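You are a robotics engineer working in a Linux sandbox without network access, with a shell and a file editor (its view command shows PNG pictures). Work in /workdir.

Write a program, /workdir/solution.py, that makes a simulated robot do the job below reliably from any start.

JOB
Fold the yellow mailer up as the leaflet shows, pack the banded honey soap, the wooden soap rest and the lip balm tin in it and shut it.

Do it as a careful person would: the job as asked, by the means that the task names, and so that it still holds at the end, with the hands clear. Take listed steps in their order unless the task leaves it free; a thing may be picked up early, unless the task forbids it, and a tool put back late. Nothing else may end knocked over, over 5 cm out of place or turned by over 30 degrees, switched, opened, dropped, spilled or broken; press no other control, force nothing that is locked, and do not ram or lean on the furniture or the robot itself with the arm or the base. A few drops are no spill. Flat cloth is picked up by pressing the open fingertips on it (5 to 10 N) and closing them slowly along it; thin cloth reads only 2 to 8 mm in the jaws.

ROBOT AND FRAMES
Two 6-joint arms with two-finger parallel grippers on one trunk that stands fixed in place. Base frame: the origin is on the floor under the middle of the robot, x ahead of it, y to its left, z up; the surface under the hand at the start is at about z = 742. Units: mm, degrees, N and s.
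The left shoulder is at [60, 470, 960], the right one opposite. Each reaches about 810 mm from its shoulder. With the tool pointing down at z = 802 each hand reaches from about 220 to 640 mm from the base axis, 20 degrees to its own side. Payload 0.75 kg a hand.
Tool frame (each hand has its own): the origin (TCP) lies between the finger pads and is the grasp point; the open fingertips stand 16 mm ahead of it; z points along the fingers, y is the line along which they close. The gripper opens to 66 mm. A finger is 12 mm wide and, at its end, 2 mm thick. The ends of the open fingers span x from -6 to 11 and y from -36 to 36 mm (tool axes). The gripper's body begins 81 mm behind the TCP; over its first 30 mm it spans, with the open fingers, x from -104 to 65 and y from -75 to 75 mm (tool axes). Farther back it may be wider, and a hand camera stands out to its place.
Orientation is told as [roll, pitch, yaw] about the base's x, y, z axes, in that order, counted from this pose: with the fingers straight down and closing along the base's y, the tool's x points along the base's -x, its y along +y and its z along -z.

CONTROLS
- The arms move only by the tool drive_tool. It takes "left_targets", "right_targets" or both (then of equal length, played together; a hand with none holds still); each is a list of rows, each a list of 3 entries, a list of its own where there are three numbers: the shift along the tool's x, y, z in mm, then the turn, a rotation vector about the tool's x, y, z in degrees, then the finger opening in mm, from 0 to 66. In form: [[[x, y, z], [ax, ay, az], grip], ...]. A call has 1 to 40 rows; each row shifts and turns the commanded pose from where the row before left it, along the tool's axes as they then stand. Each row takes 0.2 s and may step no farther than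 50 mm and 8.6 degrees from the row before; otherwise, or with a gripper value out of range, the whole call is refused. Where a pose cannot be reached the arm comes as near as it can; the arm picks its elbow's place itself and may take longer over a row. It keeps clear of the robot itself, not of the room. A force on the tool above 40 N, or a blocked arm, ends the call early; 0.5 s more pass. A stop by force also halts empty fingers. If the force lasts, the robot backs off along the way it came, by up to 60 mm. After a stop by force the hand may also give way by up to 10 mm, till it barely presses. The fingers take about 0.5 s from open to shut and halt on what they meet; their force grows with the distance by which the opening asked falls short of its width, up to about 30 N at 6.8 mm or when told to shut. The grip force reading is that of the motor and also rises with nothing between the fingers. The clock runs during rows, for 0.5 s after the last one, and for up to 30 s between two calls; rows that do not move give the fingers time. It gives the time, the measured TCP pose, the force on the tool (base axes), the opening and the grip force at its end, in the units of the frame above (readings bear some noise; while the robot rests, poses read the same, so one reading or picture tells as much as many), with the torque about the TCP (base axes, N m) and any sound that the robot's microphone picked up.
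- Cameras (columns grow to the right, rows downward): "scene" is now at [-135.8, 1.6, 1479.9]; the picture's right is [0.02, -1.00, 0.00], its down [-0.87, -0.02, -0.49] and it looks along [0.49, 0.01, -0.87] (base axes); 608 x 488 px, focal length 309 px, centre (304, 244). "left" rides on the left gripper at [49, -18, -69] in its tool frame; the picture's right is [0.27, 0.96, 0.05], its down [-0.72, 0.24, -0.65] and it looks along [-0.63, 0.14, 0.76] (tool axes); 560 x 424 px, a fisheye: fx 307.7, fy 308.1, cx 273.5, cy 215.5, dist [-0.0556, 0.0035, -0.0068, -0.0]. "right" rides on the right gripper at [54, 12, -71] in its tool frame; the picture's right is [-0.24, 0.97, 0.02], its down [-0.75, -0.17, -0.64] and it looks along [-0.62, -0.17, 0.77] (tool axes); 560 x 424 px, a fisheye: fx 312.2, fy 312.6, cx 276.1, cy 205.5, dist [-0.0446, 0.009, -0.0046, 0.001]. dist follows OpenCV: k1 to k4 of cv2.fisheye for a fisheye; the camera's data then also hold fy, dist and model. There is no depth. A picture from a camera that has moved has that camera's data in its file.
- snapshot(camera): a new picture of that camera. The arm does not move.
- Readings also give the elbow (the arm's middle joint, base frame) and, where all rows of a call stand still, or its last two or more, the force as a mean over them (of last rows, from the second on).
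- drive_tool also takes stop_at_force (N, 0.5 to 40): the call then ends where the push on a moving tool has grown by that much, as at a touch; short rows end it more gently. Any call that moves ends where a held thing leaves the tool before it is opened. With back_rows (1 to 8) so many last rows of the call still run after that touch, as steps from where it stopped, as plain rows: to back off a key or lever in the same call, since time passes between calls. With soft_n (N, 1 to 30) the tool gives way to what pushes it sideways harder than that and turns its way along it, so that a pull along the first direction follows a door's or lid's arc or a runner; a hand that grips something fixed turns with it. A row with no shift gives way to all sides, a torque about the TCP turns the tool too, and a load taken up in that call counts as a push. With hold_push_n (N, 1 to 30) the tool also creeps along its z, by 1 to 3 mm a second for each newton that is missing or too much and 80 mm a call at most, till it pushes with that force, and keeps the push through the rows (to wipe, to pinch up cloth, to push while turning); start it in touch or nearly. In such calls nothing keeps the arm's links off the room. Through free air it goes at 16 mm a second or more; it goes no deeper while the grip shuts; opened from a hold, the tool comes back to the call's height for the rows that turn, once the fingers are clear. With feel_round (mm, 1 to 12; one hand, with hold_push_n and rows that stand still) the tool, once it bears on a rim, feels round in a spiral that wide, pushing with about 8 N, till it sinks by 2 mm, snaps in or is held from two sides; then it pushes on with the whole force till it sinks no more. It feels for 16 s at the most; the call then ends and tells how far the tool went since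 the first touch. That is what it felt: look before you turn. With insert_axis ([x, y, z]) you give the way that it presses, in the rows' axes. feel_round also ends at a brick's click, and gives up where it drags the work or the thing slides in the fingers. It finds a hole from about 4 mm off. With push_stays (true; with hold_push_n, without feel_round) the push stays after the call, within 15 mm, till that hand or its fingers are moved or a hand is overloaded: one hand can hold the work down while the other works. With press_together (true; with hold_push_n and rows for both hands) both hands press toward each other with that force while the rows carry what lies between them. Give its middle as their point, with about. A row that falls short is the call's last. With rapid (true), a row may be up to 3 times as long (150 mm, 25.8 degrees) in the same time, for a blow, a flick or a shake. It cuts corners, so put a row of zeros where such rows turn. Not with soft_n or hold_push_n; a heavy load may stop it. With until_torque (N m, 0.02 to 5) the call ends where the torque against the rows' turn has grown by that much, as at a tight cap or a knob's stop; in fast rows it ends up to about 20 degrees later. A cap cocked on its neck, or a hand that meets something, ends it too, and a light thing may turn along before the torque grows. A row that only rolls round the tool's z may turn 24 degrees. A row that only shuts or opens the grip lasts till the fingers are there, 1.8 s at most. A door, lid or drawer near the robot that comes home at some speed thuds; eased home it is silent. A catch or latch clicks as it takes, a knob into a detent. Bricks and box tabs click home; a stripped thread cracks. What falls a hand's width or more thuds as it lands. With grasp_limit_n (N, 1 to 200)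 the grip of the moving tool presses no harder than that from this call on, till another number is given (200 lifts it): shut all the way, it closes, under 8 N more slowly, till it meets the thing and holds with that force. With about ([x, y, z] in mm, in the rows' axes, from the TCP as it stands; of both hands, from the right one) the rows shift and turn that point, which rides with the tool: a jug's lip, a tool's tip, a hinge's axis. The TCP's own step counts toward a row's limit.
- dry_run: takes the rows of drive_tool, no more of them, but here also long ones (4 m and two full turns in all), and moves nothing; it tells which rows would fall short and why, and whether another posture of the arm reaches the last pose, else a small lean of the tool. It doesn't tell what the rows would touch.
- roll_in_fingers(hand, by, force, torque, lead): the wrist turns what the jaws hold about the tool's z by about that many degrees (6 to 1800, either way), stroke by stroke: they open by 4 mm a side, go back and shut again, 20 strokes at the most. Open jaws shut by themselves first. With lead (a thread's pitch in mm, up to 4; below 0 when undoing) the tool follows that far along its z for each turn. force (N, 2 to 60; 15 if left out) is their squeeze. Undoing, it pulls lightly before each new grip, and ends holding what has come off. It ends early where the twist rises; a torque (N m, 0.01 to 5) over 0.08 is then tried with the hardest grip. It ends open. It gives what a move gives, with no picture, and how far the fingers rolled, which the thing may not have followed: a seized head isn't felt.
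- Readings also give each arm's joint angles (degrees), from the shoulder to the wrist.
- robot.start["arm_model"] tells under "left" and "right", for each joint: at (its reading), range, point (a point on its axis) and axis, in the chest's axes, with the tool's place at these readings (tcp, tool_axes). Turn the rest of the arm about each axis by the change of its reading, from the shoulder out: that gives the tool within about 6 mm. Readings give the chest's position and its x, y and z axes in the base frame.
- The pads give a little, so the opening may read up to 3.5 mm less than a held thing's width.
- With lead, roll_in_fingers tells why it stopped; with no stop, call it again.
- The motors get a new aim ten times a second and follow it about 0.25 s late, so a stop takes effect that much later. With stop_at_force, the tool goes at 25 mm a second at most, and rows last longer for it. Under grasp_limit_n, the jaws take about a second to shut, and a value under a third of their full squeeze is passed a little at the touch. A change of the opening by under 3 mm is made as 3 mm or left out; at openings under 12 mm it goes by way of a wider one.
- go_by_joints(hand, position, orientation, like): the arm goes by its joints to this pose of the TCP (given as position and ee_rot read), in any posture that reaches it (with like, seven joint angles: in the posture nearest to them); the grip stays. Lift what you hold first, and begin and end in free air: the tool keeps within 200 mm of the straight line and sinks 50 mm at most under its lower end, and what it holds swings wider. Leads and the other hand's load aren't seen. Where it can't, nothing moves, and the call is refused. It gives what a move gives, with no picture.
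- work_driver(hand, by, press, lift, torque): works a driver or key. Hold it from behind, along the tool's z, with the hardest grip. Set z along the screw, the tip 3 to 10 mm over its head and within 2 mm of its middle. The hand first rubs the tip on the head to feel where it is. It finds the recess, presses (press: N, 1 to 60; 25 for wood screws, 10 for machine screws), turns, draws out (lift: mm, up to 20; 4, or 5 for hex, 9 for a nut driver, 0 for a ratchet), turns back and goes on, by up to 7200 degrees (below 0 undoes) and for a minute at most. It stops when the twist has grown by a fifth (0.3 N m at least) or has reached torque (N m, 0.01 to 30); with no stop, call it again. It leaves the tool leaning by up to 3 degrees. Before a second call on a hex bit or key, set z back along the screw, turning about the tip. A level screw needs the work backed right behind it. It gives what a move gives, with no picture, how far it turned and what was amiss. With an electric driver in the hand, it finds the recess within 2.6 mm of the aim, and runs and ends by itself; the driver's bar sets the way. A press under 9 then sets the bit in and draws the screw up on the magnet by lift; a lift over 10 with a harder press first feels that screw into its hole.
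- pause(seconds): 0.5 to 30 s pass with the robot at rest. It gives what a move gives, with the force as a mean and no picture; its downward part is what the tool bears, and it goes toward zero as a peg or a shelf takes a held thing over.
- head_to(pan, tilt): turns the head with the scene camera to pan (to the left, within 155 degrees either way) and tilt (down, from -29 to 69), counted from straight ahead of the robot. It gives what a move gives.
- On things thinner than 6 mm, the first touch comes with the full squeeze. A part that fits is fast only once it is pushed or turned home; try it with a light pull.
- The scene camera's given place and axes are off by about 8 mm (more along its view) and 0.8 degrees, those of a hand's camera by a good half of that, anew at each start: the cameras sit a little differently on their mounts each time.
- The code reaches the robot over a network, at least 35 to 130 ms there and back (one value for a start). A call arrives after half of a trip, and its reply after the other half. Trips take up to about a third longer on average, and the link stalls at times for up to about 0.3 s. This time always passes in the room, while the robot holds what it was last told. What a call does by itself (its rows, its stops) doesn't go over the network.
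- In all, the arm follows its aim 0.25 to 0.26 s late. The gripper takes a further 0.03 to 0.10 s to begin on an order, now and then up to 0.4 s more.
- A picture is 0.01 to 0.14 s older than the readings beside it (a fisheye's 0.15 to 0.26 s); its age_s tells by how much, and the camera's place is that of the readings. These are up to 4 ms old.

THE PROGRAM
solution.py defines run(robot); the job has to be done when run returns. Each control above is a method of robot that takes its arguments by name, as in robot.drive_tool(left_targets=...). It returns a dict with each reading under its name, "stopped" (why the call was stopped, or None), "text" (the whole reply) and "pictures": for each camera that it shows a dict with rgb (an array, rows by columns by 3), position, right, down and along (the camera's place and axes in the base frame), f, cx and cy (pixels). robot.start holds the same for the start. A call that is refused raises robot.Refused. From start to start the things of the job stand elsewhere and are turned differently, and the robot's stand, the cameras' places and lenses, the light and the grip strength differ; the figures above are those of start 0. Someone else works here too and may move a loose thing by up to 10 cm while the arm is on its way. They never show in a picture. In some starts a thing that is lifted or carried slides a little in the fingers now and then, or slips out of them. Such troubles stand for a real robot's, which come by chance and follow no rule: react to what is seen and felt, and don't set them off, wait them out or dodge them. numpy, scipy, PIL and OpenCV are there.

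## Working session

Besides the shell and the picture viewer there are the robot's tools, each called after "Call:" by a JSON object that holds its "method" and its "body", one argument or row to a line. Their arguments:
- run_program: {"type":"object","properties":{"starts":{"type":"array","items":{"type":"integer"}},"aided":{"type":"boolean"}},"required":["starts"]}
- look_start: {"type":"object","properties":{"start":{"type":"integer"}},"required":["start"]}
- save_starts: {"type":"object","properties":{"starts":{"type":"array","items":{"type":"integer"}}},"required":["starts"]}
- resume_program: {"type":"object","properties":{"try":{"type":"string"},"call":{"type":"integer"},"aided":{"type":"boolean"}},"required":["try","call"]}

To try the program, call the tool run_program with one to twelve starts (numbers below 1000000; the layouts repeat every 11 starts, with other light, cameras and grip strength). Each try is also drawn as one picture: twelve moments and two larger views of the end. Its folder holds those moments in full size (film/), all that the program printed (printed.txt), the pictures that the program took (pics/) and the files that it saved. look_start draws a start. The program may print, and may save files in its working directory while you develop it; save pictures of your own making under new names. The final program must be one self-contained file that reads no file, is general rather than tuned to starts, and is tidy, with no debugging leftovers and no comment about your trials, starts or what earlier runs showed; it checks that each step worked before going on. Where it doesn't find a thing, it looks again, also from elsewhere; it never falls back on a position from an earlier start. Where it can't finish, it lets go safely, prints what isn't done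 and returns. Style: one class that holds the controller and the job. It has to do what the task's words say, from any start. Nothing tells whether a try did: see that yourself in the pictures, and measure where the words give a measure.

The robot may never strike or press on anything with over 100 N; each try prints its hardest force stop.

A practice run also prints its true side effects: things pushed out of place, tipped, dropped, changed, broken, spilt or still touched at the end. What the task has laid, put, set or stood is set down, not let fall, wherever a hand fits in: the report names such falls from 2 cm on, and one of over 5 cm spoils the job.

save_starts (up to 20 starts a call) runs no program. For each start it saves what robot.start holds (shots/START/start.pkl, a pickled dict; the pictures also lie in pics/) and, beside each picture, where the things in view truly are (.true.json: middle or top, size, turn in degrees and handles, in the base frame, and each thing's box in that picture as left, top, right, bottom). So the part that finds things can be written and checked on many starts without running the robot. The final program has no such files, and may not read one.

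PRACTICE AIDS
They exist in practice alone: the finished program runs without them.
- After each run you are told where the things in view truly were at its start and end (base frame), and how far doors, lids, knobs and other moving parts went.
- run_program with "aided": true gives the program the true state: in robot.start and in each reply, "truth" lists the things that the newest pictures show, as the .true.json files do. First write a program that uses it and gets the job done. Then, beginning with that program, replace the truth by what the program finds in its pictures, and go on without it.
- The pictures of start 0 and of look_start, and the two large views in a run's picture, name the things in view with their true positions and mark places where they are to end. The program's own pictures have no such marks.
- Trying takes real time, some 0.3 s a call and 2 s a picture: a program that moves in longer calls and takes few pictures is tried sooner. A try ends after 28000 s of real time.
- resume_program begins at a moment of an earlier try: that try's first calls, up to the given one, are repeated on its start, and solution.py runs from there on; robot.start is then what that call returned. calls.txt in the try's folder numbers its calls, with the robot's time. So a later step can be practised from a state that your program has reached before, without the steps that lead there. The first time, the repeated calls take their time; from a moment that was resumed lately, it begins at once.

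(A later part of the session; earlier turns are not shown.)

```bash
cd /workdir && wc -l src/*.py && cat src/a_head.py src/b_kin.py src/c_move.py
```

```text
  111 src/a_head.py
   38 src/b_kin.py
  197 src/c_move.py
   85 src/cc_box.py
  248 src/d_see.py
  109 src/e_locate.py
   61 src/ee_things.py
  124 src/f_fold.py
   55 src/g_ears.py
   74 src/h_sides.py
  136 src/i_pack.py
   86 src/j_lid.py
  168 src/k_job.py
 1492 total
"""Folds a roll-end mailer from its flat blank, packs three things in it and shuts it."""
import re
from contextlib import suppress
from functools import partial

import cv2
import numpy as np
from scipy.ndimage import map_coordinates
from scipy.optimize import least_squares
from scipy.spatial import cKDTree

HANDS = ("left", "right")
SIDE = {"left": 1.0, "right": -1.0}
OTHER = {"left": "right", "right": "left"}
TOOL_DOWN = np.diag([-1.0, 1.0, -1.0])
UP = np.array([0.0, 0.0, 1.0])

# The arm, in mm: shoulder, upper arm, forearm, wrist to TCP, and the fingertips in the tool frame.
SHOULDER = np.array([60.0, 470.0, 960.0])
UPPER_ARM = np.array([59.55, 0.0, 300.0])
FOREARM = 300.0
HAND = 199.7
TIP = np.array([2.5, 0.0, 16.0])
JOINT_LOW = np.array([-175.0, -104.0, 2.0, -175.0, -105.0, -175.0])
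JOINT_HIGH = np.array([175.0, 71.0, 178.0, 175.0, 126.0, 175.0])

JOINT_SLACK = np.array([0.08, 0.78, 0.42, 0.3, 0.3, 0.25])  # degrees that friction holds each joint back
JOINT_SPRING = np.array([1.1, 4.0, 3.7, 1.3, 1.8, 0.2])  # N m per degree

# The usual length, width and height of the things to pack, and the mat's colour.
SOAP, REST, TIN = "banded honey soap", "wooden soap rest", "lip balm tin"
THINGS = {SOAP: (74.0, 52.0, 21.5), REST: (84.0, 55.0, 17.0), TIN: (47.5, 47.5, 18.0)}
MAT = np.array([85.0, 112.0, 100.0])

GAZES = ((3, 55), (25, 55), (-20, 55), (3, 40))  # the head's pan and tilt

CARD = 3.0
CREASES = ("front wall", "back wall", "lid", "tuck flap") + tuple(
    f"{side} {part}" for side in HANDS
    for part in ("front ear", "back ear", "outer wall", "wall top", "inner wall", "lid wing"))


def cos(degrees):
    return np.cos(np.radians(degrees))


def sin(degrees):
    return np.sin(np.radians(degrees))


def turn(axis, degrees):
    """Rotation matrix about the x (0), y (1) or z (2) axis."""
    c, s = cos(degrees), sin(degrees)
    i, j = (axis + 1) % 3, (axis + 2) % 3
    m = np.eye(3)
    m[i, i], m[i, j], m[j, i], m[j, j] = c, -s, s, c
    return m


def from_rotvec(degrees):
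    return cv2.Rodrigues(np.radians(np.asarray(degrees, float)))[0]


def to_rotvec(matrix):
    axis = np.array([matrix[2, 1] - matrix[1, 2], matrix[0, 2] - matrix[2, 0], matrix[1, 0] - matrix[0, 1]]) / 2
    sine, cosine = np.linalg.norm(axis), (np.trace(matrix) - 1) / 2
    if cosine < -0.99:
        return np.degrees(cv2.Rodrigues(np.ascontiguousarray(matrix))[0].ravel())
    return np.degrees(axis * (np.arctan2(sine, cosine) / sine if sine > 1e-12 else 1.0))


def unit(v):
    v = np.asarray(v, float)
    return v / (np.linalg.norm(v, axis=-1, keepdims=True) + 1e-12)


class Unfinished(Exception):
    """A step of the job could not be done."""


class Hindered(Unfinished):
    """A move was cut short; the step may be tried again."""


class MailerJob:
    """The controller of the two arms and the job that they do."""

    def __init__(self, robot):
        self.robot = robot
        self.reading = robot.start
        self.zero = {h: np.zeros(6) for h in HANDS}
        self.mount = {c: np.zeros(6) for c in HANDS + ("scene",)}
        self.command = {h: self.read_joints(h) for h in HANDS}
        self.aim = {h: self.read_joints(h) for h in HANDS}
        self.sag = {h: np.array([0.0, -0.6, 0.2, 0.0, 0.0, 0.0]) for h in HANDS}
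        self.drag = {h: np.zeros(6) for h in HANDS}
        self.push = {h: np.zeros(3) for h in HANDS}
        self.grip = {h: 66.0 for h in HANDS}
        self.origin = np.array([350.0, 0.0, 742.0])
        self.yaw = 0.0
        self.home = np.array([380.0, 0.0])
        self.size = np.array([200.0, 108.0, 57.0])
        self.folds = dict.fromkeys(CREASES, 0.0)
        self.touches = []
        self.clicks = 0
        self.loose = set()
        self.agreed = 0.0
        self.model = self.make_model()
        self.gaze = GAZES[0]
        self.packed = {}

    # ------------------------------------------------------------------ kinematics

    @staticmethod
    def forward(hand, q):
        """TCP position and tool axes at these joint angles."""
        upper = turn(2, q[0]) @ turn(1, q[1])
        fore = upper @ turn(1, q[2])
        axes = fore @ turn(2, q[3]) @ turn(1, q[4]) @ turn(2, q[5])
        return SHOULDER * [1, SIDE[hand], 1] + upper @ UPPER_ARM + fore[:, 2] * FOREARM + axes[:, 2] * HAND, axes

    @staticmethod
    def inverse(hand, position, axes, near):
        """Joint angles of a TCP pose, elbow up and the wrist nearest to the posture given."""
        w = position - axes[:, 2] * HAND - SHOULDER * [1, SIDE[hand], 1]
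        upper, span = np.linalg.norm(UPPER_ARM), np.linalg.norm(w)
        crank = np.arctan2(UPPER_ARM[0], UPPER_ARM[2])
        bend = np.arccos(np.clip((span ** 2 - upper ** 2 - FOREARM ** 2) / (2 * upper * FOREARM), -1, 1))
        lean = np.arctan2(np.hypot(w[0], w[1]), w[2]) - np.arctan2(FOREARM * np.sin(bend), upper + FOREARM * np.cos(bend))
        arm = np.degrees([np.arctan2(w[1], w[0]), lean - crank, bend + crank])
        m = (turn(2, arm[0]) @ turn(1, arm[1] + arm[2])).T @ axes
        wrist = np.degrees([np.arctan2(m[1, 2], m[0, 2]), np.arccos(np.clip(m[2, 2], -1, 1)), np.arctan2(m[2, 1], -m[2, 0])])
        flipped = (wrist * [1, -1, 1] + [360, 180, 360]) % 360 - 180
        return np.r_[arm, min((wrist, flipped), key=lambda c: np.abs(c - near[3:]).sum())]

    def read_pose(self, hand):
        roll, pitch, yaw = self.reading[hand + "_ee_rot"]
        return np.array(self.reading[hand + "_position"]), turn(2, yaw) @ turn(1, pitch) @ turn(0, roll) @ TOOL_DOWN

    def read_joints(self, hand):
        """The motors' joint angles, with the same sense of turning for both arms."""
        told = np.delete(self.reading[hand + "_joint angles"], 2) * np.where([1, 0, 0, 1, 0, 1], -SIDE[hand], 1)
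        return self.inverse(hand, *self.read_pose(hand), told)

    def tip(self, hand):
        """Where the middle of the fingertips truly is, and the true tool axes."""
        position, axes = self.forward(hand, self.read_joints(hand) + self.zero[hand])
        return position + axes @ TIP, axes

    def lowest(self, hand, q):
        """True height of the lowest corner of the shut fingertips at these motor angles."""
        position, axes = self.forward(hand, q + self.zero[hand])
        return (position + axes @ TIP)[2] - np.abs(axes[2, :2]) @ [5.0, 1.5]

    def jacobian(self, hand, q):
        """Motion of the fingertips in mm per radian of each joint."""
        def tips(angles):
            position, axes = self.forward(hand, angles)
            return position + axes @ TIP
        return np.degrees([(tips(q + step) - tips(q)) / 0.01 for step in 0.01 * np.eye(6)]).T

    def joints_for(self, hand, tip, axes, near=None):
        """Motor angles that truly bring the fingertips to this pose."""
        near = np.array([0, 0, 0, 0, 60.0, 0]) if near is None else near
        return self.inverse(hand, tip - axes @ TIP, axes, near) - self.zero[hand]

    def aimed(self, hand):
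        position, axes = self.forward(hand, self.aim[hand] + self.zero[hand])
        return position + axes @ TIP, axes

    def stretch(self, hand, tip, axes):
        """Distance from the shoulder to the wrist at this pose."""
        return np.linalg.norm(tip - axes @ TIP - axes[:, 2] * HAND - SHOULDER * [1, SIDE[hand], 1])

    # ------------------------------------------------------------------ motion

    def send(self, plans, **options):
        """Plays motor angles and openings, row by row."""
        plans = {hand: self.short_rows(hand, plan) for hand, plan in plans.items()}
        first, count = 0, max(len(plan) for plan in plans.values())
        while first < count:
            targets = {}
            for hand, plan in plans.items():
                position, axes = self.forward(hand, self.command[hand])
                rows = []
                for k in range(first, min(first + 40, count)):
                    self.command[hand], self.grip[hand] = plan[min(k, len(plan) - 1)]
                    to, to_axes = self.forward(hand, self.command[hand])
                    rows.append([(axes.T @ (to - position)).tolist(), to_rotvec(axes.T @ to_axes).tolist(), float(self.grip[hand])])
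                    position, axes = to, to_axes
                targets[hand + "_targets"] = rows
            self.reading = self.robot.drive_tool(**targets, **options)
            self.clicks += self.reading["text"].count("click")
            first += 40
            if self.reading["stopped"] or "out of reach" in self.reading["text"]:
                self.command.update({hand: self.read_joints(hand) for hand in plans})
                harmless = re.search(r"row (\d+).*held thing left", self.reading["text"])
                if not harmless:
                    for hand in plans:
                        self.aim[hand], self.push[hand] = self.command[hand], np.zeros(3)
                    raise Hindered("a hand was stopped on its way")
                first += int(harmless.group(1)) - 41
                return self.send({hand: plan[min(first, len(plan) - 1):] for hand, plan in plans.items()}, **options)

    def short_rows(self, hand, plan):
        """The plan, with rows put in where one would step too far."""
        rows, last = [], self.command[hand]
        for q, grip in plan:
            (position, axes), (to, to_axes) = self.forward(hand, last), self.forward(hand, q)
            parts = int(max(np.linalg.norm(to - position) / 44, np.linalg.norm(to_rotvec(axes.T @ to_axes)) / 7)) + 1
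            rows += [(last + (q - last) * (k + 1) / parts, grip) for k in range(parts)]
            last = q
        return rows

    def within_reach(self, hand, tip, axes):
        """These tool axes, with the wrist leant toward the arm as far as the arm's length calls for."""
        away = unit(tip - SHOULDER * [1, SIDE[hand], 1] - 250 * UP)
        while axes[:, 2] @ away < 0.99 and (self.stretch(hand, tip, axes) > 588 or self.joints_for(hand, tip, axes)[1] > 66):
            axes = from_rotvec(0.4 * unit(np.cross(axes[:, 2], away))) @ axes
        return axes

    def motor_aim(self, hand):
        """What to ask of the motors so that the soft joints come to the aim and push as wanted."""
        q = self.aim[hand] + self.sag[hand] + JOINT_SLACK * self.drag[hand]
        if self.push[hand].any():
            q = q + self.jacobian(hand, self.aim[hand]).T @ self.push[hand] / 1000 / JOINT_SPRING
        return np.clip(q, JOINT_LOW, JOINT_HIGH)

    def plan(self, hand, stations, step):
        """Rows through the stations: dicts with any of tip, axes, grip, push, step and wait."""
        rows, grip = [], self.grip[hand]
        for station in stations:
            start, (tip, axes), push = self.aim[hand], self.aimed(hand), self.push[hand]
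            to = station.get("tip", tip)
            to_axes = self.within_reach(hand, to, station.get("axes", axes))
            to_push = np.asarray(station.get("push", np.zeros(3) if "tip" in station else push), float)
            grip = station.get("grip", grip)
            swing = to_rotvec(axes.T @ to_axes)
            end = self.joints_for(hand, to, to_axes, start * [1, 1, 1, 0, 0, 0.5] + [0, 0, 0, 0, 60, 0])
            wide = np.linalg.norm(swing) > 40 or np.abs(end - start)[3:].max() > 60
            turning = np.abs(end - start)[3:].sum() * 0.7 + np.abs(end - start)[:3].max() * 0.5 if wide else 0
            turning = max(turning, np.linalg.norm(swing))
            count = int(max(1, np.ceil(np.linalg.norm(to - tip) / station.get("step", step)), np.ceil(turning / 6)))
            for share in np.arange(1, count + 1) / count:
                if wide:
                    near = start + share * (end - start)
                    now = self.forward(hand, near + self.zero[hand])[1]
                else:
                    near, now = self.aim[hand], axes @ from_rotvec(share * swing)
                point = tip + share * (to - tip)
                q = self.joints_for(hand, point, self.within_reach(hand, point, now), near)
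                self.drag[hand] = np.clip(self.drag[hand] + (q - self.aim[hand]) / 0.12, -1, 1)
                self.aim[hand], self.push[hand] = q, push + share * (to_push - push)
                rows.append((self.motor_aim(hand), grip))
            rows += [rows[-1]] * station.get("wait", 0)
        return rows

    def move_both(self, stations, step=30.0, free=False, **options):
        """Takes each hand through its stations. After a move in free air the joints' sag is learnt."""
        self.send({hand: self.plan(hand, path, step) for hand, path in stations.items()}, **options)
        if free:
            for hand in stations:
                self.sag[hand] = self.sag[hand] + 0.6 * np.clip(self.aim[hand] - self.read_joints(hand), -0.8, 0.8)

    def move(self, hand, *stations, step=30.0, free=False, **options):
        self.move_both({hand: stations}, step, free, **options)

    def dwell(self, seconds):
        self.reading = self.robot.pause(seconds=seconds)

    def miss(self, hand):
        return self.tip(hand)[0] - self.aimed(hand)[0]

    def settle(self, hand, within=1.5):
        """Corrects the hand in free air until it is where it was sent."""
        for _ in range(3):
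            if np.linalg.norm(self.miss(hand)) < within:
                break
            error = self.aim[hand] - self.read_joints(hand)
            self.drag[hand] = np.where(np.abs(error) > 0.07, np.sign(error), self.drag[hand] * 0.5)
            self.send({hand: [(self.motor_aim(hand), self.grip[hand])]})
            self.sag[hand] = self.sag[hand] + 0.6 * np.clip(self.aim[hand] - self.read_joints(hand), -0.8, 0.8)

    @staticmethod
    def attitude(hand, ahead, inward, spin, back=0.0):
        """Tool axes: turned by spin about the vertical, the tips swung ahead and inward, then all tilted back.

        The angles are those of the left hand; the right hand gets their mirror image."""
        side = SIDE[hand]
        return turn(1, back) @ from_rotvec([-inward * side, -ahead, 0]) @ turn(2, spin * side) @ TOOL_DOWN

    def in_room(self, point):
        """From the mailer's frame (to its back, to its left, up; from the table under its middle) to the base frame."""
        return self.origin + np.asarray(point, float) @ turn(2, self.yaw).T

    def in_mailer(self, point):
        return (point - self.origin) @ turn(2, self.yaw)

    def at(self, hand, point, attitude, jaw=0.0, push=(0, 0, 0), **more):
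        """A station in the mailer's frame, mirrored for the right hand.

        jaw picks the point between the fingertips that is meant, in mm along their line of closing."""
        mirror = np.array([1, SIDE[hand], 1])
        axes = turn(2, self.yaw) @ self.attitude(hand, *attitude)
        point = self.in_room(mirror * point)
        axes = self.within_reach(hand, point - axes[:, 1] * jaw * SIDE[hand], axes)
        tip = point - axes[:, 1] * jaw * SIDE[hand]
        return dict(tip=tip, axes=axes, push=turn(2, self.yaw) @ (mirror * push), **more)

    def parked(self, hand):
        return dict(tip=np.array([290.0, 370.0 * SIDE[hand], 1030.0]), axes=self.attitude(hand, 0, 0, -45))

    def lookout(self, hand):
        """The hand's place at its own side, from which its camera sees the mailer."""
        return dict(tip=np.array([335.0, 265 * SIDE[hand] + 0.8 * self.origin[1], self.origin[2] + 165]), axes=self.attitude(hand, 5, 25, -75))

    def aside(self, *hands):
        """Lifts hands over the work and takes them to their lookouts."""
        self.move_both({h: [dict(tip=self.aimed(h)[0] + 30 * UP), self.lookout(h), dict(grip=66, wait=2)] for h in hands}, step=40, free=True)

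    def park(self):
        self.move_both({h: [dict(tip=np.r_[self.aimed(h)[0][:2], 1030.0]), self.parked(h)] for h in HANDS}, step=40, free=True)

    def go_by_joints(self, hand, tip, axes):
        q = self.joints_for(hand, tip, axes)
        position, axes = self.forward(hand, q)
        m = axes @ TOOL_DOWN
        angles = np.degrees([np.arctan2(m[2, 1], m[2, 2]), -np.arcsin(m[2, 0]), np.arctan2(m[1, 0], m[0, 0])])
        like = np.insert(q * np.where([1, 0, 0, 1, 0, 1], -SIDE[hand], 1), 2, 0)
        self.reading = self.robot.go_by_joints(hand=hand, position=position.tolist(), orientation=angles.tolist(), like=like.tolist())
        self.command[hand] = self.aim[hand] = self.read_joints(hand)

    def back_off(self):
        """After a move was cut short: lets go of the card and brings both hands to their lookouts in their usual posture."""
        for hand in HANDS:
            with suppress(Hindered):
                self.move(hand, dict(tip=self.tip(hand)[0], grip=max(self.grip[hand], 24), wait=2))
        for hand in sorted(HANDS, key=lambda h: -self.tip(h)[0][2]):
            lookout = self.lookout(hand)
            above = self.tip(hand)[0] + (8, 0, 100)
            for tip in (above, np.r_[lookout["tip"][:2], max(above[2], lookout["tip"][2] + 50)]):
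                with suppress(Hindered):
                    self.move(hand, dict(tip=tip), step=12)
            with suppress(self.robot.Refused):
                self.go_by_joints(hand, lookout["tip"] + 50 * UP, lookout["axes"])
```

```bash
cd /workdir && cat src/k_job.py src/h_sides.py && cat devbase.py e9.py build.py
```

```text
    # ------------------------------------------------------------------ the job

    def step(self, what, act, done, check_first=False):
        """Does a step, again if need be, till it is seen to be done."""
        if check_first and done():
            return
        for _ in range(4):
            try:
                act()
                self.aside(*HANDS)
            except Hindered:
                self.let_go_safely()
            if done():
                return
        raise Unfinished(what + " did not work")

    def let_go_safely(self):
        for hand in filter(self.holding, HANDS):
            with suppress(Hindered):
                self.move(hand, dict(tip=np.r_[self.tip(hand)[0][:2], self.origin[2] + 3]), step=4, stop_at_force=12)
            self.move(hand, dict(grip=66, wait=3))
        self.back_off()
        self.aside(*HANDS)

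    def fold(self, act, crease, least, expected):
        """Folds a crease till it rests at the least angle or more. expected tells how the creases it moves should come to rest."""
        def done():
            self.folds.update(expected)
            self.locate(*HANDS, worked=tuple(expected))
            return self.folds[crease] >= least and self.agreed > 0.5
        self.step("folding the " + crease, act, done)

    def in_place(self):
        self.aside(*HANDS)
        self.locate(*HANDS)
        return np.abs(self.origin[:2] - self.home).max() < 7 and abs(self.yaw) < 2.5

    def lay_out(self):
        """Measures the blank and draws it to where both arms can work on it."""
        self.overview()
        self.touch_blank()
        self.let_go(*HANDS)
        self.survey()
        self.home = np.array([272 + self.size[1] / 2 + self.size[2], 0.0])
        self.make_room()
        self.step("drawing the blank into place", self.drag_blank, self.in_place, check_first=True)
        self.survey()
        self.step("drawing the blank into place", self.drag_blank, self.in_place, check_first=True)
        self.home[0] = 380

    def back_wall(self):
        self.fold(self.raise_back, "back wall", 40, {"back wall": 58, "front wall": 58})
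        self.loose = {"front wall", "back wall"}

    def front_wall(self):
        self.fold(self.raise_front, "front wall", 76, {"front wall": 85, "left front ear": -30, "right front ear": -30})

    def back_ear(self, hand):
        def act():
            self.hold(OTHER[hand], self.size[1] / 2 - 27, 42, (0, 12, 90), 14, via=(-25, 0, 100))
            self.locate(hand)
            self.fold_back_ear(hand)
            self.let_go(OTHER[hand])
        self.fold(act, hand + " back ear", 75, {hand + " back ear": 92})
        self.folds[hand + " back ear"] = 92

    def front_ear(self, hand):
        def act():
            self.hold_front_wall(OTHER[hand], 75)
            self.locate(hand)
            self.fold_front_ear(hand)
            self.unhand(OTHER[hand])
        self.fold(act, hand + " front ear", 75, {hand + " front ear": 92})
        self.folds[hand + " front ear"] = 92

    def outer_wall(self, hand):
        self.fold(partial(self.raise_side, hand), hand + " outer wall", 30, {hand + " outer wall": 45, "front wall": 88})
        self.loose |= {hand + " outer wall", hand + " wall top"}

    def inner_wall(self, hand):
        holder, creases = OTHER[hand], [hand + part for part in (" outer wall", " wall top", " inner wall")]

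        def act():
            self.folds[creases[2]] = 10
            if holder + " outer wall" not in self.loose:
                self.hold_front_wall(holder, 88)
            else:
                if not 85 <= self.folds["front wall"] <= 90:
                    self.hold_front_wall(holder, 90 if self.folds["front wall"] < 85 else 86)
                    self.unhand(holder)
                    self.aside(holder)
                    self.locate(*HANDS, worked=["front wall"])
                self.draw_back_wall(holder)
                self.folds["back wall"] = 90
            self.locate(hand)
            self.roll_side(hand)
            self.lock_side(hand)
            self.unhand(hand)
            self.press_wall_top(hand)
            self.unhand(holder)

        def done():
            self.loose -= set(creases)
            self.folds.update(dict.fromkeys(creases, 90))
            self.locate(*HANDS)
            if self.clicks >= clicks + 2 and self.agreed > 0.65:
                return True
            self.loose |= set(creases[:2])
            self.folds.update(zip(creases, (50, 45, 30)))
            self.locate(*HANDS, worked=creases)
            return False
        clicks = self.clicks
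        self.step(f"locking the {hand} side wall", act, done)

    def contents(self, name):
        self.loose = {"lid"}
        self.folds.update({"front wall": 90, "back wall": 90})
        self.step("packing the " + name, partial(self.pack, name), lambda: self.locate(*HANDS) and self.lies_inside(name))

    def wing(self, hand):
        def act():
            self.hold_lid(OTHER[hand])
            self.locate(hand)
            self.fold_wing(hand)
            self.unhand(OTHER[hand])
        self.fold(act, hand + " lid wing", 92, {hand + " lid wing": 105})

    def tuck_flap(self):
        def act():
            self.hold_side("right")
            self.locate("left")
            self.bend_tuck("left")
            self.let_go("right", rise=30, out=50)
        self.fold(act, "tuck flap", 30, {"tuck flap": 52})

    def lid(self):
        def act():
            self.hold_side("right")
            self.locate("left")
            self.shut_lid("left")

        def done():
            self.folds.update({"lid": 90, "tuck flap": 90})
            self.locate(*HANDS, worked=["lid"])
            if self.folds["lid"] > 85 and self.agreed > 0.6:
                return True
            self.locate(*HANDS, worked=["tuck flap", "lid", "tuck flap"])
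            return False
        self.step("shutting the lid", act, done)

    def stages(self):
        """The job in the leaflet's order."""
        yield "raise the back wall", self.back_wall
        yield "raise the front wall", self.front_wall
        for hand in HANDS[::-1]:
            yield f"fold in the {hand} back ear", partial(self.back_ear, hand)
            yield f"fold in the {hand} front ear", partial(self.front_ear, hand)
        for hand in HANDS[::-1]:
            yield f"raise the {hand} side", partial(self.outer_wall, hand)
        for hand in HANDS:
            yield f"lock the {hand} side", partial(self.inner_wall, hand)
        for name in THINGS:
            yield f"pack the {name}", partial(self.contents, name)
        for hand in HANDS:
            yield f"fold the {hand} wing", partial(self.wing, hand)
        yield "fold the tuck flap", self.tuck_flap
        yield "shut the lid", self.lid

    # ------------------------------------------------------------------ side walls

    def raise_side(self, hand):
        """Raises an outer side wall. The other hand tips the mailer up by its front wall to let the fingers under the edge."""
        c = self.cut(self.size)
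        b, radius, holder = c["b"], c["h"] + c["top"] + c["inner"], OTHER[hand]

        def finger(v, z, force=0.0):
            u, inward, spin = (np.interp(z, (0, 100), ends) for ends in ((-15, -10), (36, 24), (0, 30)))
            return self.at(hand, (u, v, z), (0, inward, spin), grip=0, push=(0, -force, 0))
        self.hold_front_wall(holder, 80)
        self.locate(hand)
        self.move(hand, finger(b + radius + 12, 100), finger(b + radius + 12, 20), free=True)
        self.move_both({holder: [dict(tip=self.aimed(holder)[0] + 28 * UP)], hand: [finger(b + radius + 10, 4)]}, step=6)
        self.move(hand, finger(b + radius - 6, 4, 1.5), step=4)
        self.move_both({holder: [self.on_front_wall(holder, 88, step=4), dict(push=-7 * UP)], hand: [finger(b + radius - 8, 12, 1.5)]}, step=2)
        self.move(hand, *[finger(b + radius * cos(t) - 3, radius * sin(t) - 18, max(2 - t / 30, 0)) for t in (20, 30, 45, 60, 75)],
                  finger(b - 8, radius - 30), step=8)
        self.move(holder, self.on_front_wall(holder, 88, push=-5 * UP, wait=2), step=3)
        self.move(hand, finger(b + 40, radius - 30), finger(b + 110, radius - 35), finger(b + 130, radius + 20), step=12)
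        self.unhand(holder)

    def astride(self, hand, grip, height, **more):
        """A station with the outer finger on the outside of the upright side wall."""
        return self.at(hand, (-6, self.size[0] / 2 + 2, height), (10, grip / 12 - 1, -180), -grip / 2, grip=grip, **more)

    def roll_side(self, hand):
        """Rolls the inner half of a raised side wall over the ears. Ends with the double wall in the jaws."""
        c = self.cut(self.size)
        b, h, radius = c["b"], c["h"], c["inner"] - 14

        def finger(outer, inner, out=0.0):
            point = (-6, b + h * cos(outer) + radius * cos(inner) + 3 * sin(inner) + out, h * sin(outer) + radius * sin(inner) + 3 - 2 * cos(inner))
            return self.at(hand, point, (10, 5, -180), 33, grip=66)
        start = finger(40, 60, 20)
        self.move(hand, dict(start, tip=start["tip"] + 50 * UP), start, free=True)
        self.move(hand, *[finger(*angles) for angles in ((45, 70), (62, 100), (72, 130), (80, 160))], step=8)
        self.move(hand, finger(85, 180), finger(87, 197), step=5)
        if self.miss(hand)[2] > 7:
            self.move(hand, finger(85, 170), finger(70, 120), step=6)
            raise Hindered("the inner wall caught on the way down")
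        self.move(hand, self.astride(hand, 44, h - 28), self.astride(hand, 36, 13), step=4)

    def lock_side(self, hand):
        """Squeezes the double wall shut at its foot, then eases the grip and strokes down till the tabs click into their slots."""
        wanted = self.clicks + 2
        self.move(hand, *[self.astride(hand, grip, 14, wait=2) for grip in (24, 16, 10)], step=4)
        for _ in range(6):
            self.move(hand, self.astride(hand, 10, 20, step=4), dict(grip=6.5, wait=4), dict(push=-15 * UP, wait=5),
                      dict(grip=9.7, wait=6))
            if self.clicks >= wanted:
                return self.move(hand, self.astride(hand, 10, 16, step=4))
        raise Hindered(f"the {hand} side wall's tabs did not click home")

    def press_wall_top(self, hand):
        """Presses the inner edge of a side wall's top, so that the tabs go right home."""
        def top(above, **more):
            return self.at(hand, (-12, self.size[0] / 2 - 7, self.size[2] + CARD + above), (14, -5, -100), **more)
        self.move(hand, top(40), top(12, grip=0, step=10, wait=2), free=True)
        self.move(hand, top(0, step=4), dict(push=-10 * UP, wait=5))
        self.let_go(hand, rise=40)

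    def draw_back_wall(self, hand):
        """Takes a back ear and turns it down onto the base, which sets the back wall upright."""
        a = self.size[1] / 2

        def on(t, **more):
            point = (a - 30 * sin(t) + 28 * cos(t), self.size[0] / 2 - 3, 30 * cos(t) + 28 * sin(t) + CARD / 2)
            return self.at(hand, point, (t - 66, 0, -180), **more)
        now = self.folds["back wall"]
        above = on(now, grip=44)
        self.move(hand, dict(above, tip=above["tip"] + 70 * UP), on(now, step=15), free=True)
        self.move(hand, dict(grip=0, wait=2), on(90, push=-5 * UP, wait=1), step=3)
import time,copy
np.set_printoptions(precision=1,suppress=True,linewidth=200)
TRIES=3;STOP=[99];LOG=[];PICS=[];QUIET=['let_go','feel_card','park','aside','views_of_blank','unhand']
class Spy:
    def __init__(s,robot): s.r=robot;s.start=robot.start;s.Refused=robot.Refused;s.n=STATE['ncalls'] if STATE else 0;s.T={};s.fresh=set();s.eat(robot.start)
    def eat(s,r):
        for t in r.get('truth') or []: n=t['name'].replace('yellow mailer ','');s.T[n]=t;s.fresh.add(n)
    def __getattr__(s,k):
        def f(**kw):
            r=getattr(s.r,k)(**kw);s.n+=1;s.eat(r)
            ex=[l for l in r['text'].replace('; the commanded pose is now the measured one','').split('\n') if not l.startswith(('left_','right_','time','chest','head','left joints','right joints','taken','stops so far'))]
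            if ex and k!='dry_run': print('  !!',s.n,k,ex)
            return r
        return f
class Dev(MailerJob):
    def __init__(s,robot):
        spy=Spy(robot)
        if STATE:
            MailerJob.__init__(s,spy);s.__dict__.update({k:v for k,v in STATE.items() if k!='ncalls'});s.robot=spy
        else: MailerJob.__init__(s,spy)
        s.states={};s.views=[]
    def mark(s,name):
        s.states[name]=dict(copy.deepcopy({k:v for k,v in s.__dict__.items() if k not in('robot','states','views')}),ncalls=s.robot.n)
        s.states[name]['reading']={k:v for k,v in s.reading.items() if k not in('pictures','truth')}
        pickle.dump(s.states,open('state.pkl','wb'));print('== mark',name,'call',s.robot.n,'t',s.reading['time'])
    def look(s,c):
        v=MailerJob.look(s,c)
        s.views.append(dict({k:x for k,x in v.items() if not(isinstance(x,np.ndarray) and x.ndim>=2 and x.size>999 and k!='rgb')},n=s.robot.n,truth=copy.deepcopy(s.robot.T),state={k:copy.deepcopy(x) for k,x in s.__dict__.items() if k in('origin','yaw','size','zero','mount','folds')}))
        return v
    def true_pose(s):
        m=s.robot.T['yellow mailer'];return np.array(m['centre']),m['yaw']+90
    def true_frame(s):
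        c,y=s.true_pose()
        if not hasattr(s,'toff'): s.toff=(s.origin-c,s.yaw-y)
        return c+s.toff[0],y+s.toff[1]
    def true_folds(s): return {n:t['now'] for n,t in s.robot.T.items() if n in CREASES}
    def sync(s):
        o,s.yaw=s.true_frame();s.origin=np.r_[o[:2],s.origin[2]];s.folds.update(s.true_folds())
    def near(s,h):
        if not hasattr(s,'toff'): return ''
        keep=s.origin,s.yaw;s.origin,s.yaw=s.true_frame()
        r=near(s,h,*s.tip(h),s.reading[h+'_grip_width'],s.true_folds(),3);s.origin,s.yaw=keep;return r
    def je(s,h):
        q=s.read_joints(h);Jp=s.jacobian(h,q);R=s.forward(h,q)[1]
        ax=np.array([to_rotvec(s.forward(h,q+d)[1]@R.T) for d in np.eye(6)])
        tau=Jp.T@np.array(s.reading[h+'_wrist_force'])/1000+ax@(np.array(s.reading[h+'_moment'])-np.cross(R@TIP/1000,s.reading[h+'_wrist_force']))
        print('      je',np.array2string(s.command[h]-q-s.sag[h],precision=2),'tau',np.array2string(-tau,precision=2))
    def note(s,tag): s.tr(tag,getattr(s,'last',HANDS))
    verbose=1
    def move_both(s,st,step=30.,free=False,**o):
        import sys
        f=sys._getframe(1)
        while f.f_code.co_name in('move',): f=f.f_back
        try: MailerJob.move_both(s,st,step,free,**o)
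        except Hindered: s.tr('HINDERED '+f.f_code.co_name);print('   apart',apart(s,*[(*s.tip(h),s.grip[h]) for h in HANDS]));raise
        if Dev.verbose and (not free or Dev.verbose>1 or max(np.linalg.norm(s.miss(h)) for h in st)>7) and f.f_code.co_name not in QUIET: s.tr(f.f_code.co_name[-9:],list(st))
    nstep=0
    def locate(s,*hands,worked=()):
        r=MailerJob.locate(s,*hands,worked=worked)
        for v in s.views[-1-len(hands):]: v.update(truth=copy.deepcopy(s.robot.T),toff=getattr(s,'toff',None),group=s.robot.n,step=s.nstep,worked=worked,loose=set(s.loose))
        ab=lambda n:''.join(w[0] for w in n.split()) if n!='lid' else n
        o=f'{s.robot.n} loc a{s.agreed:.2f} {s.origin[0]:.0f},{s.origin[1]:.0f},{s.yaw:.0f} '+' '.join(f'{ab(n)}{s.folds[n]:.0f}' for n in CREASES if n in worked or n in s.loose)
        if hasattr(s,'toff'):
            c,y=s.true_frame();e=np.r_[(s.origin-c)[:2],2*(s.yaw-y)];tf=s.true_folds()
            x=(f' {e}' if np.abs(e).max()>3 else '')+''.join(f' {ab(n)}{s.folds[n]:.0f}/{tf[n]:.0f}' for n in tf if abs(s.folds[n]-tf[n])>(4 if n in CREASES[:3] else 18))
            if x: o+=' VERR'+x
        print(o);return r
    def survey(s):
        MailerJob.survey(s);s.__dict__.pop('toff',None)
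        if s.robot.T: s.true_frame()
        print('SURVEY',s.origin,round(s.yaw),s.size,s.robot.T and s.toff[0])
    def adjust(s,v,m): r=MailerJob.adjust(s,v,m);print('adjust',len(v),round(r,2));return r
    def pinpoint(s,h,t):
        r=MailerJob.pinpoint(s,h,t);o=f"{s.robot.n} pin {r['name'][-4:]} {t['score']:.2f}>{r['score']:.2f} {r['place']} y{r['yaw']:.0f} w{r['size'][1]:.0f}"
        if hasattr(s,'toff'): u=true_thing(s,r['name']);o+=f" err{r['place']-u['place']} y{(r['yaw']-u['yaw']+90)%180-90:.0f} w{u['size'][1]}"
        print(o);return r
    def step(s,what,act,done,**k):
        n=[0]
        def a():
            n[0]+=1
            if n[0]>1: print('RETRY',what)
            if n[0]>TRIES: raise Unfinished('dev stop')
            try: act()
            except Hindered as e: print(s.robot.n,'HINDERED:',e);raise
        MailerJob.step(s,what,a,done,**k)
    def send(s,plans,**o):
        r=MailerJob.send(s,plans,**o);s.last=list(plans)
        for h in plans:
            LOG.append((h,s.command[h],s.aim[h],s.read_joints(h),s.reading[h+'_wrist_force'],s.reading[h+'_moment'],s.drag[h],s.push[h]))
            if np.abs(s.read_joints(h)-s.command[h])[3:].max()>8: print('  WRIST',s.robot.n,h,s.read_joints(h)[3:],s.command[h][3:])
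        return r
    def dump(s): pickle.dump(s.views,open('views.pkl','wb'));pickle.dump(LOG,open('log.pkl','wb'))
    def tr(s,tag='',hands=HANDS):
        T=s.robot.T;ab=lambda n:''.join(w[0] for w in n.split()) if n!='lid' else n
        out=f'{s.robot.n} {tag}:'
        for h in hands:
            out+=f" {h[0].upper()}{s.in_mailer(s.tip(h)[0]).round().astype(int)} m{(s.miss(h)@turn(2,s.yaw)).round().astype(int)} F{(np.array(s.reading[h+'_wrist_force'])@turn(2,s.yaw)).round().astype(int)} g{s.reading[h+'_grip_width']:.0f}:{s.reading[h+'_finger_force']:.0f} <{s.near(h)}>"
        m=T.get('yellow mailer')
        if m and hasattr(s,'toff'):
            o,y=s.true_frame();out+=' '
            if np.abs(s.in_mailer(o)).max()>1.6 or abs(y-s.yaw)>.9 or m['tilt']: out+=f"box{s.in_mailer(o).round().astype(int)} y{y-s.yaw:.0f} t{m['tilt']} "
        last=Dev.__dict__.get('lastf',{})
        ch={n:t['now'] for n,t in sorted(T.items()) if 'now' in t and abs(t['now']-last.get(n,0))>1.5};Dev.lastf={**last,**ch}
        print(out+' '.join(f"{ab(n)}={x:.0f}" for n,x in ch.items()))
        s.robot.fresh=set()
def run(robot):
    J=Dev(robot)
    try: experiment(J)
    except Exception as e:
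        import traceback;print('EXC',repr(e),[(f.name,f.line[:50]) for f in traceback.extract_tb(e.__traceback__)[1:]][-4:])
    finally: J.dump();print('.'+' '*2600)
def true_thing(J,n):
    t=J.robot.T[n];return dict(place=(np.array(t['centre'])+J.toff[0])[:2],yaw=t['yaw']+J.toff[1],size=t['size'],round='tin' in n)
def thing_tr(J):
    o,y=J.true_frame()
    for n in ('banded honey soap','wooden soap rest','lip balm tin'):
        t=J.robot.T.get(n)
        if t: print('  ',n[-4:],((np.array(t['centre'])+J.toff[0]-o)@turn(2,y)).round(),t['yaw']-round(y),t.get('tilt'),end='')
    print()

def experiment(J):
    if not STATE: print('>> -1');J.lay_out();J.mark('0')
    else: J.locate(*HANDS)
    for what,act in list(J.stages())[J.nstep:STOP[0]]:
        print('>>',J.nstep,what);act();J.nstep+=1;J.mark(str(J.nstep))
        if 'pack' in what and J.robot.T: thing_tr(J)
    print('DONE',J.nstep,{k:round(v) for k,v in J.true_folds().items() if abs(v-90)>5})
import sys,glob,pickle,base64,zlib
s=''.join(open(f).read() for f in sorted(glob.glob('src/*.py')))
if len(sys.argv)>1:
    st=None
    if len(sys.argv)>2:
        st=pickle.load(open(f'runs/{sys.argv[2]}/state.pkl','rb'))[sys.argv[3]];print('resume',sys.argv[2],'call',st['ncalls'])
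    s+='\n\nimport pickle,base64,zlib\nSTATE=pickle.loads(zlib.decompress(base64.b64decode(%r)))\n'%base64.b64encode(zlib.compress(pickle.dumps(st)))
    s+=open('hull.py').read()+open('devbase.py').read()+open(sys.argv[1]).read()
open('solution.py','w').write(s)
compile(s,'solution.py','exec')
```

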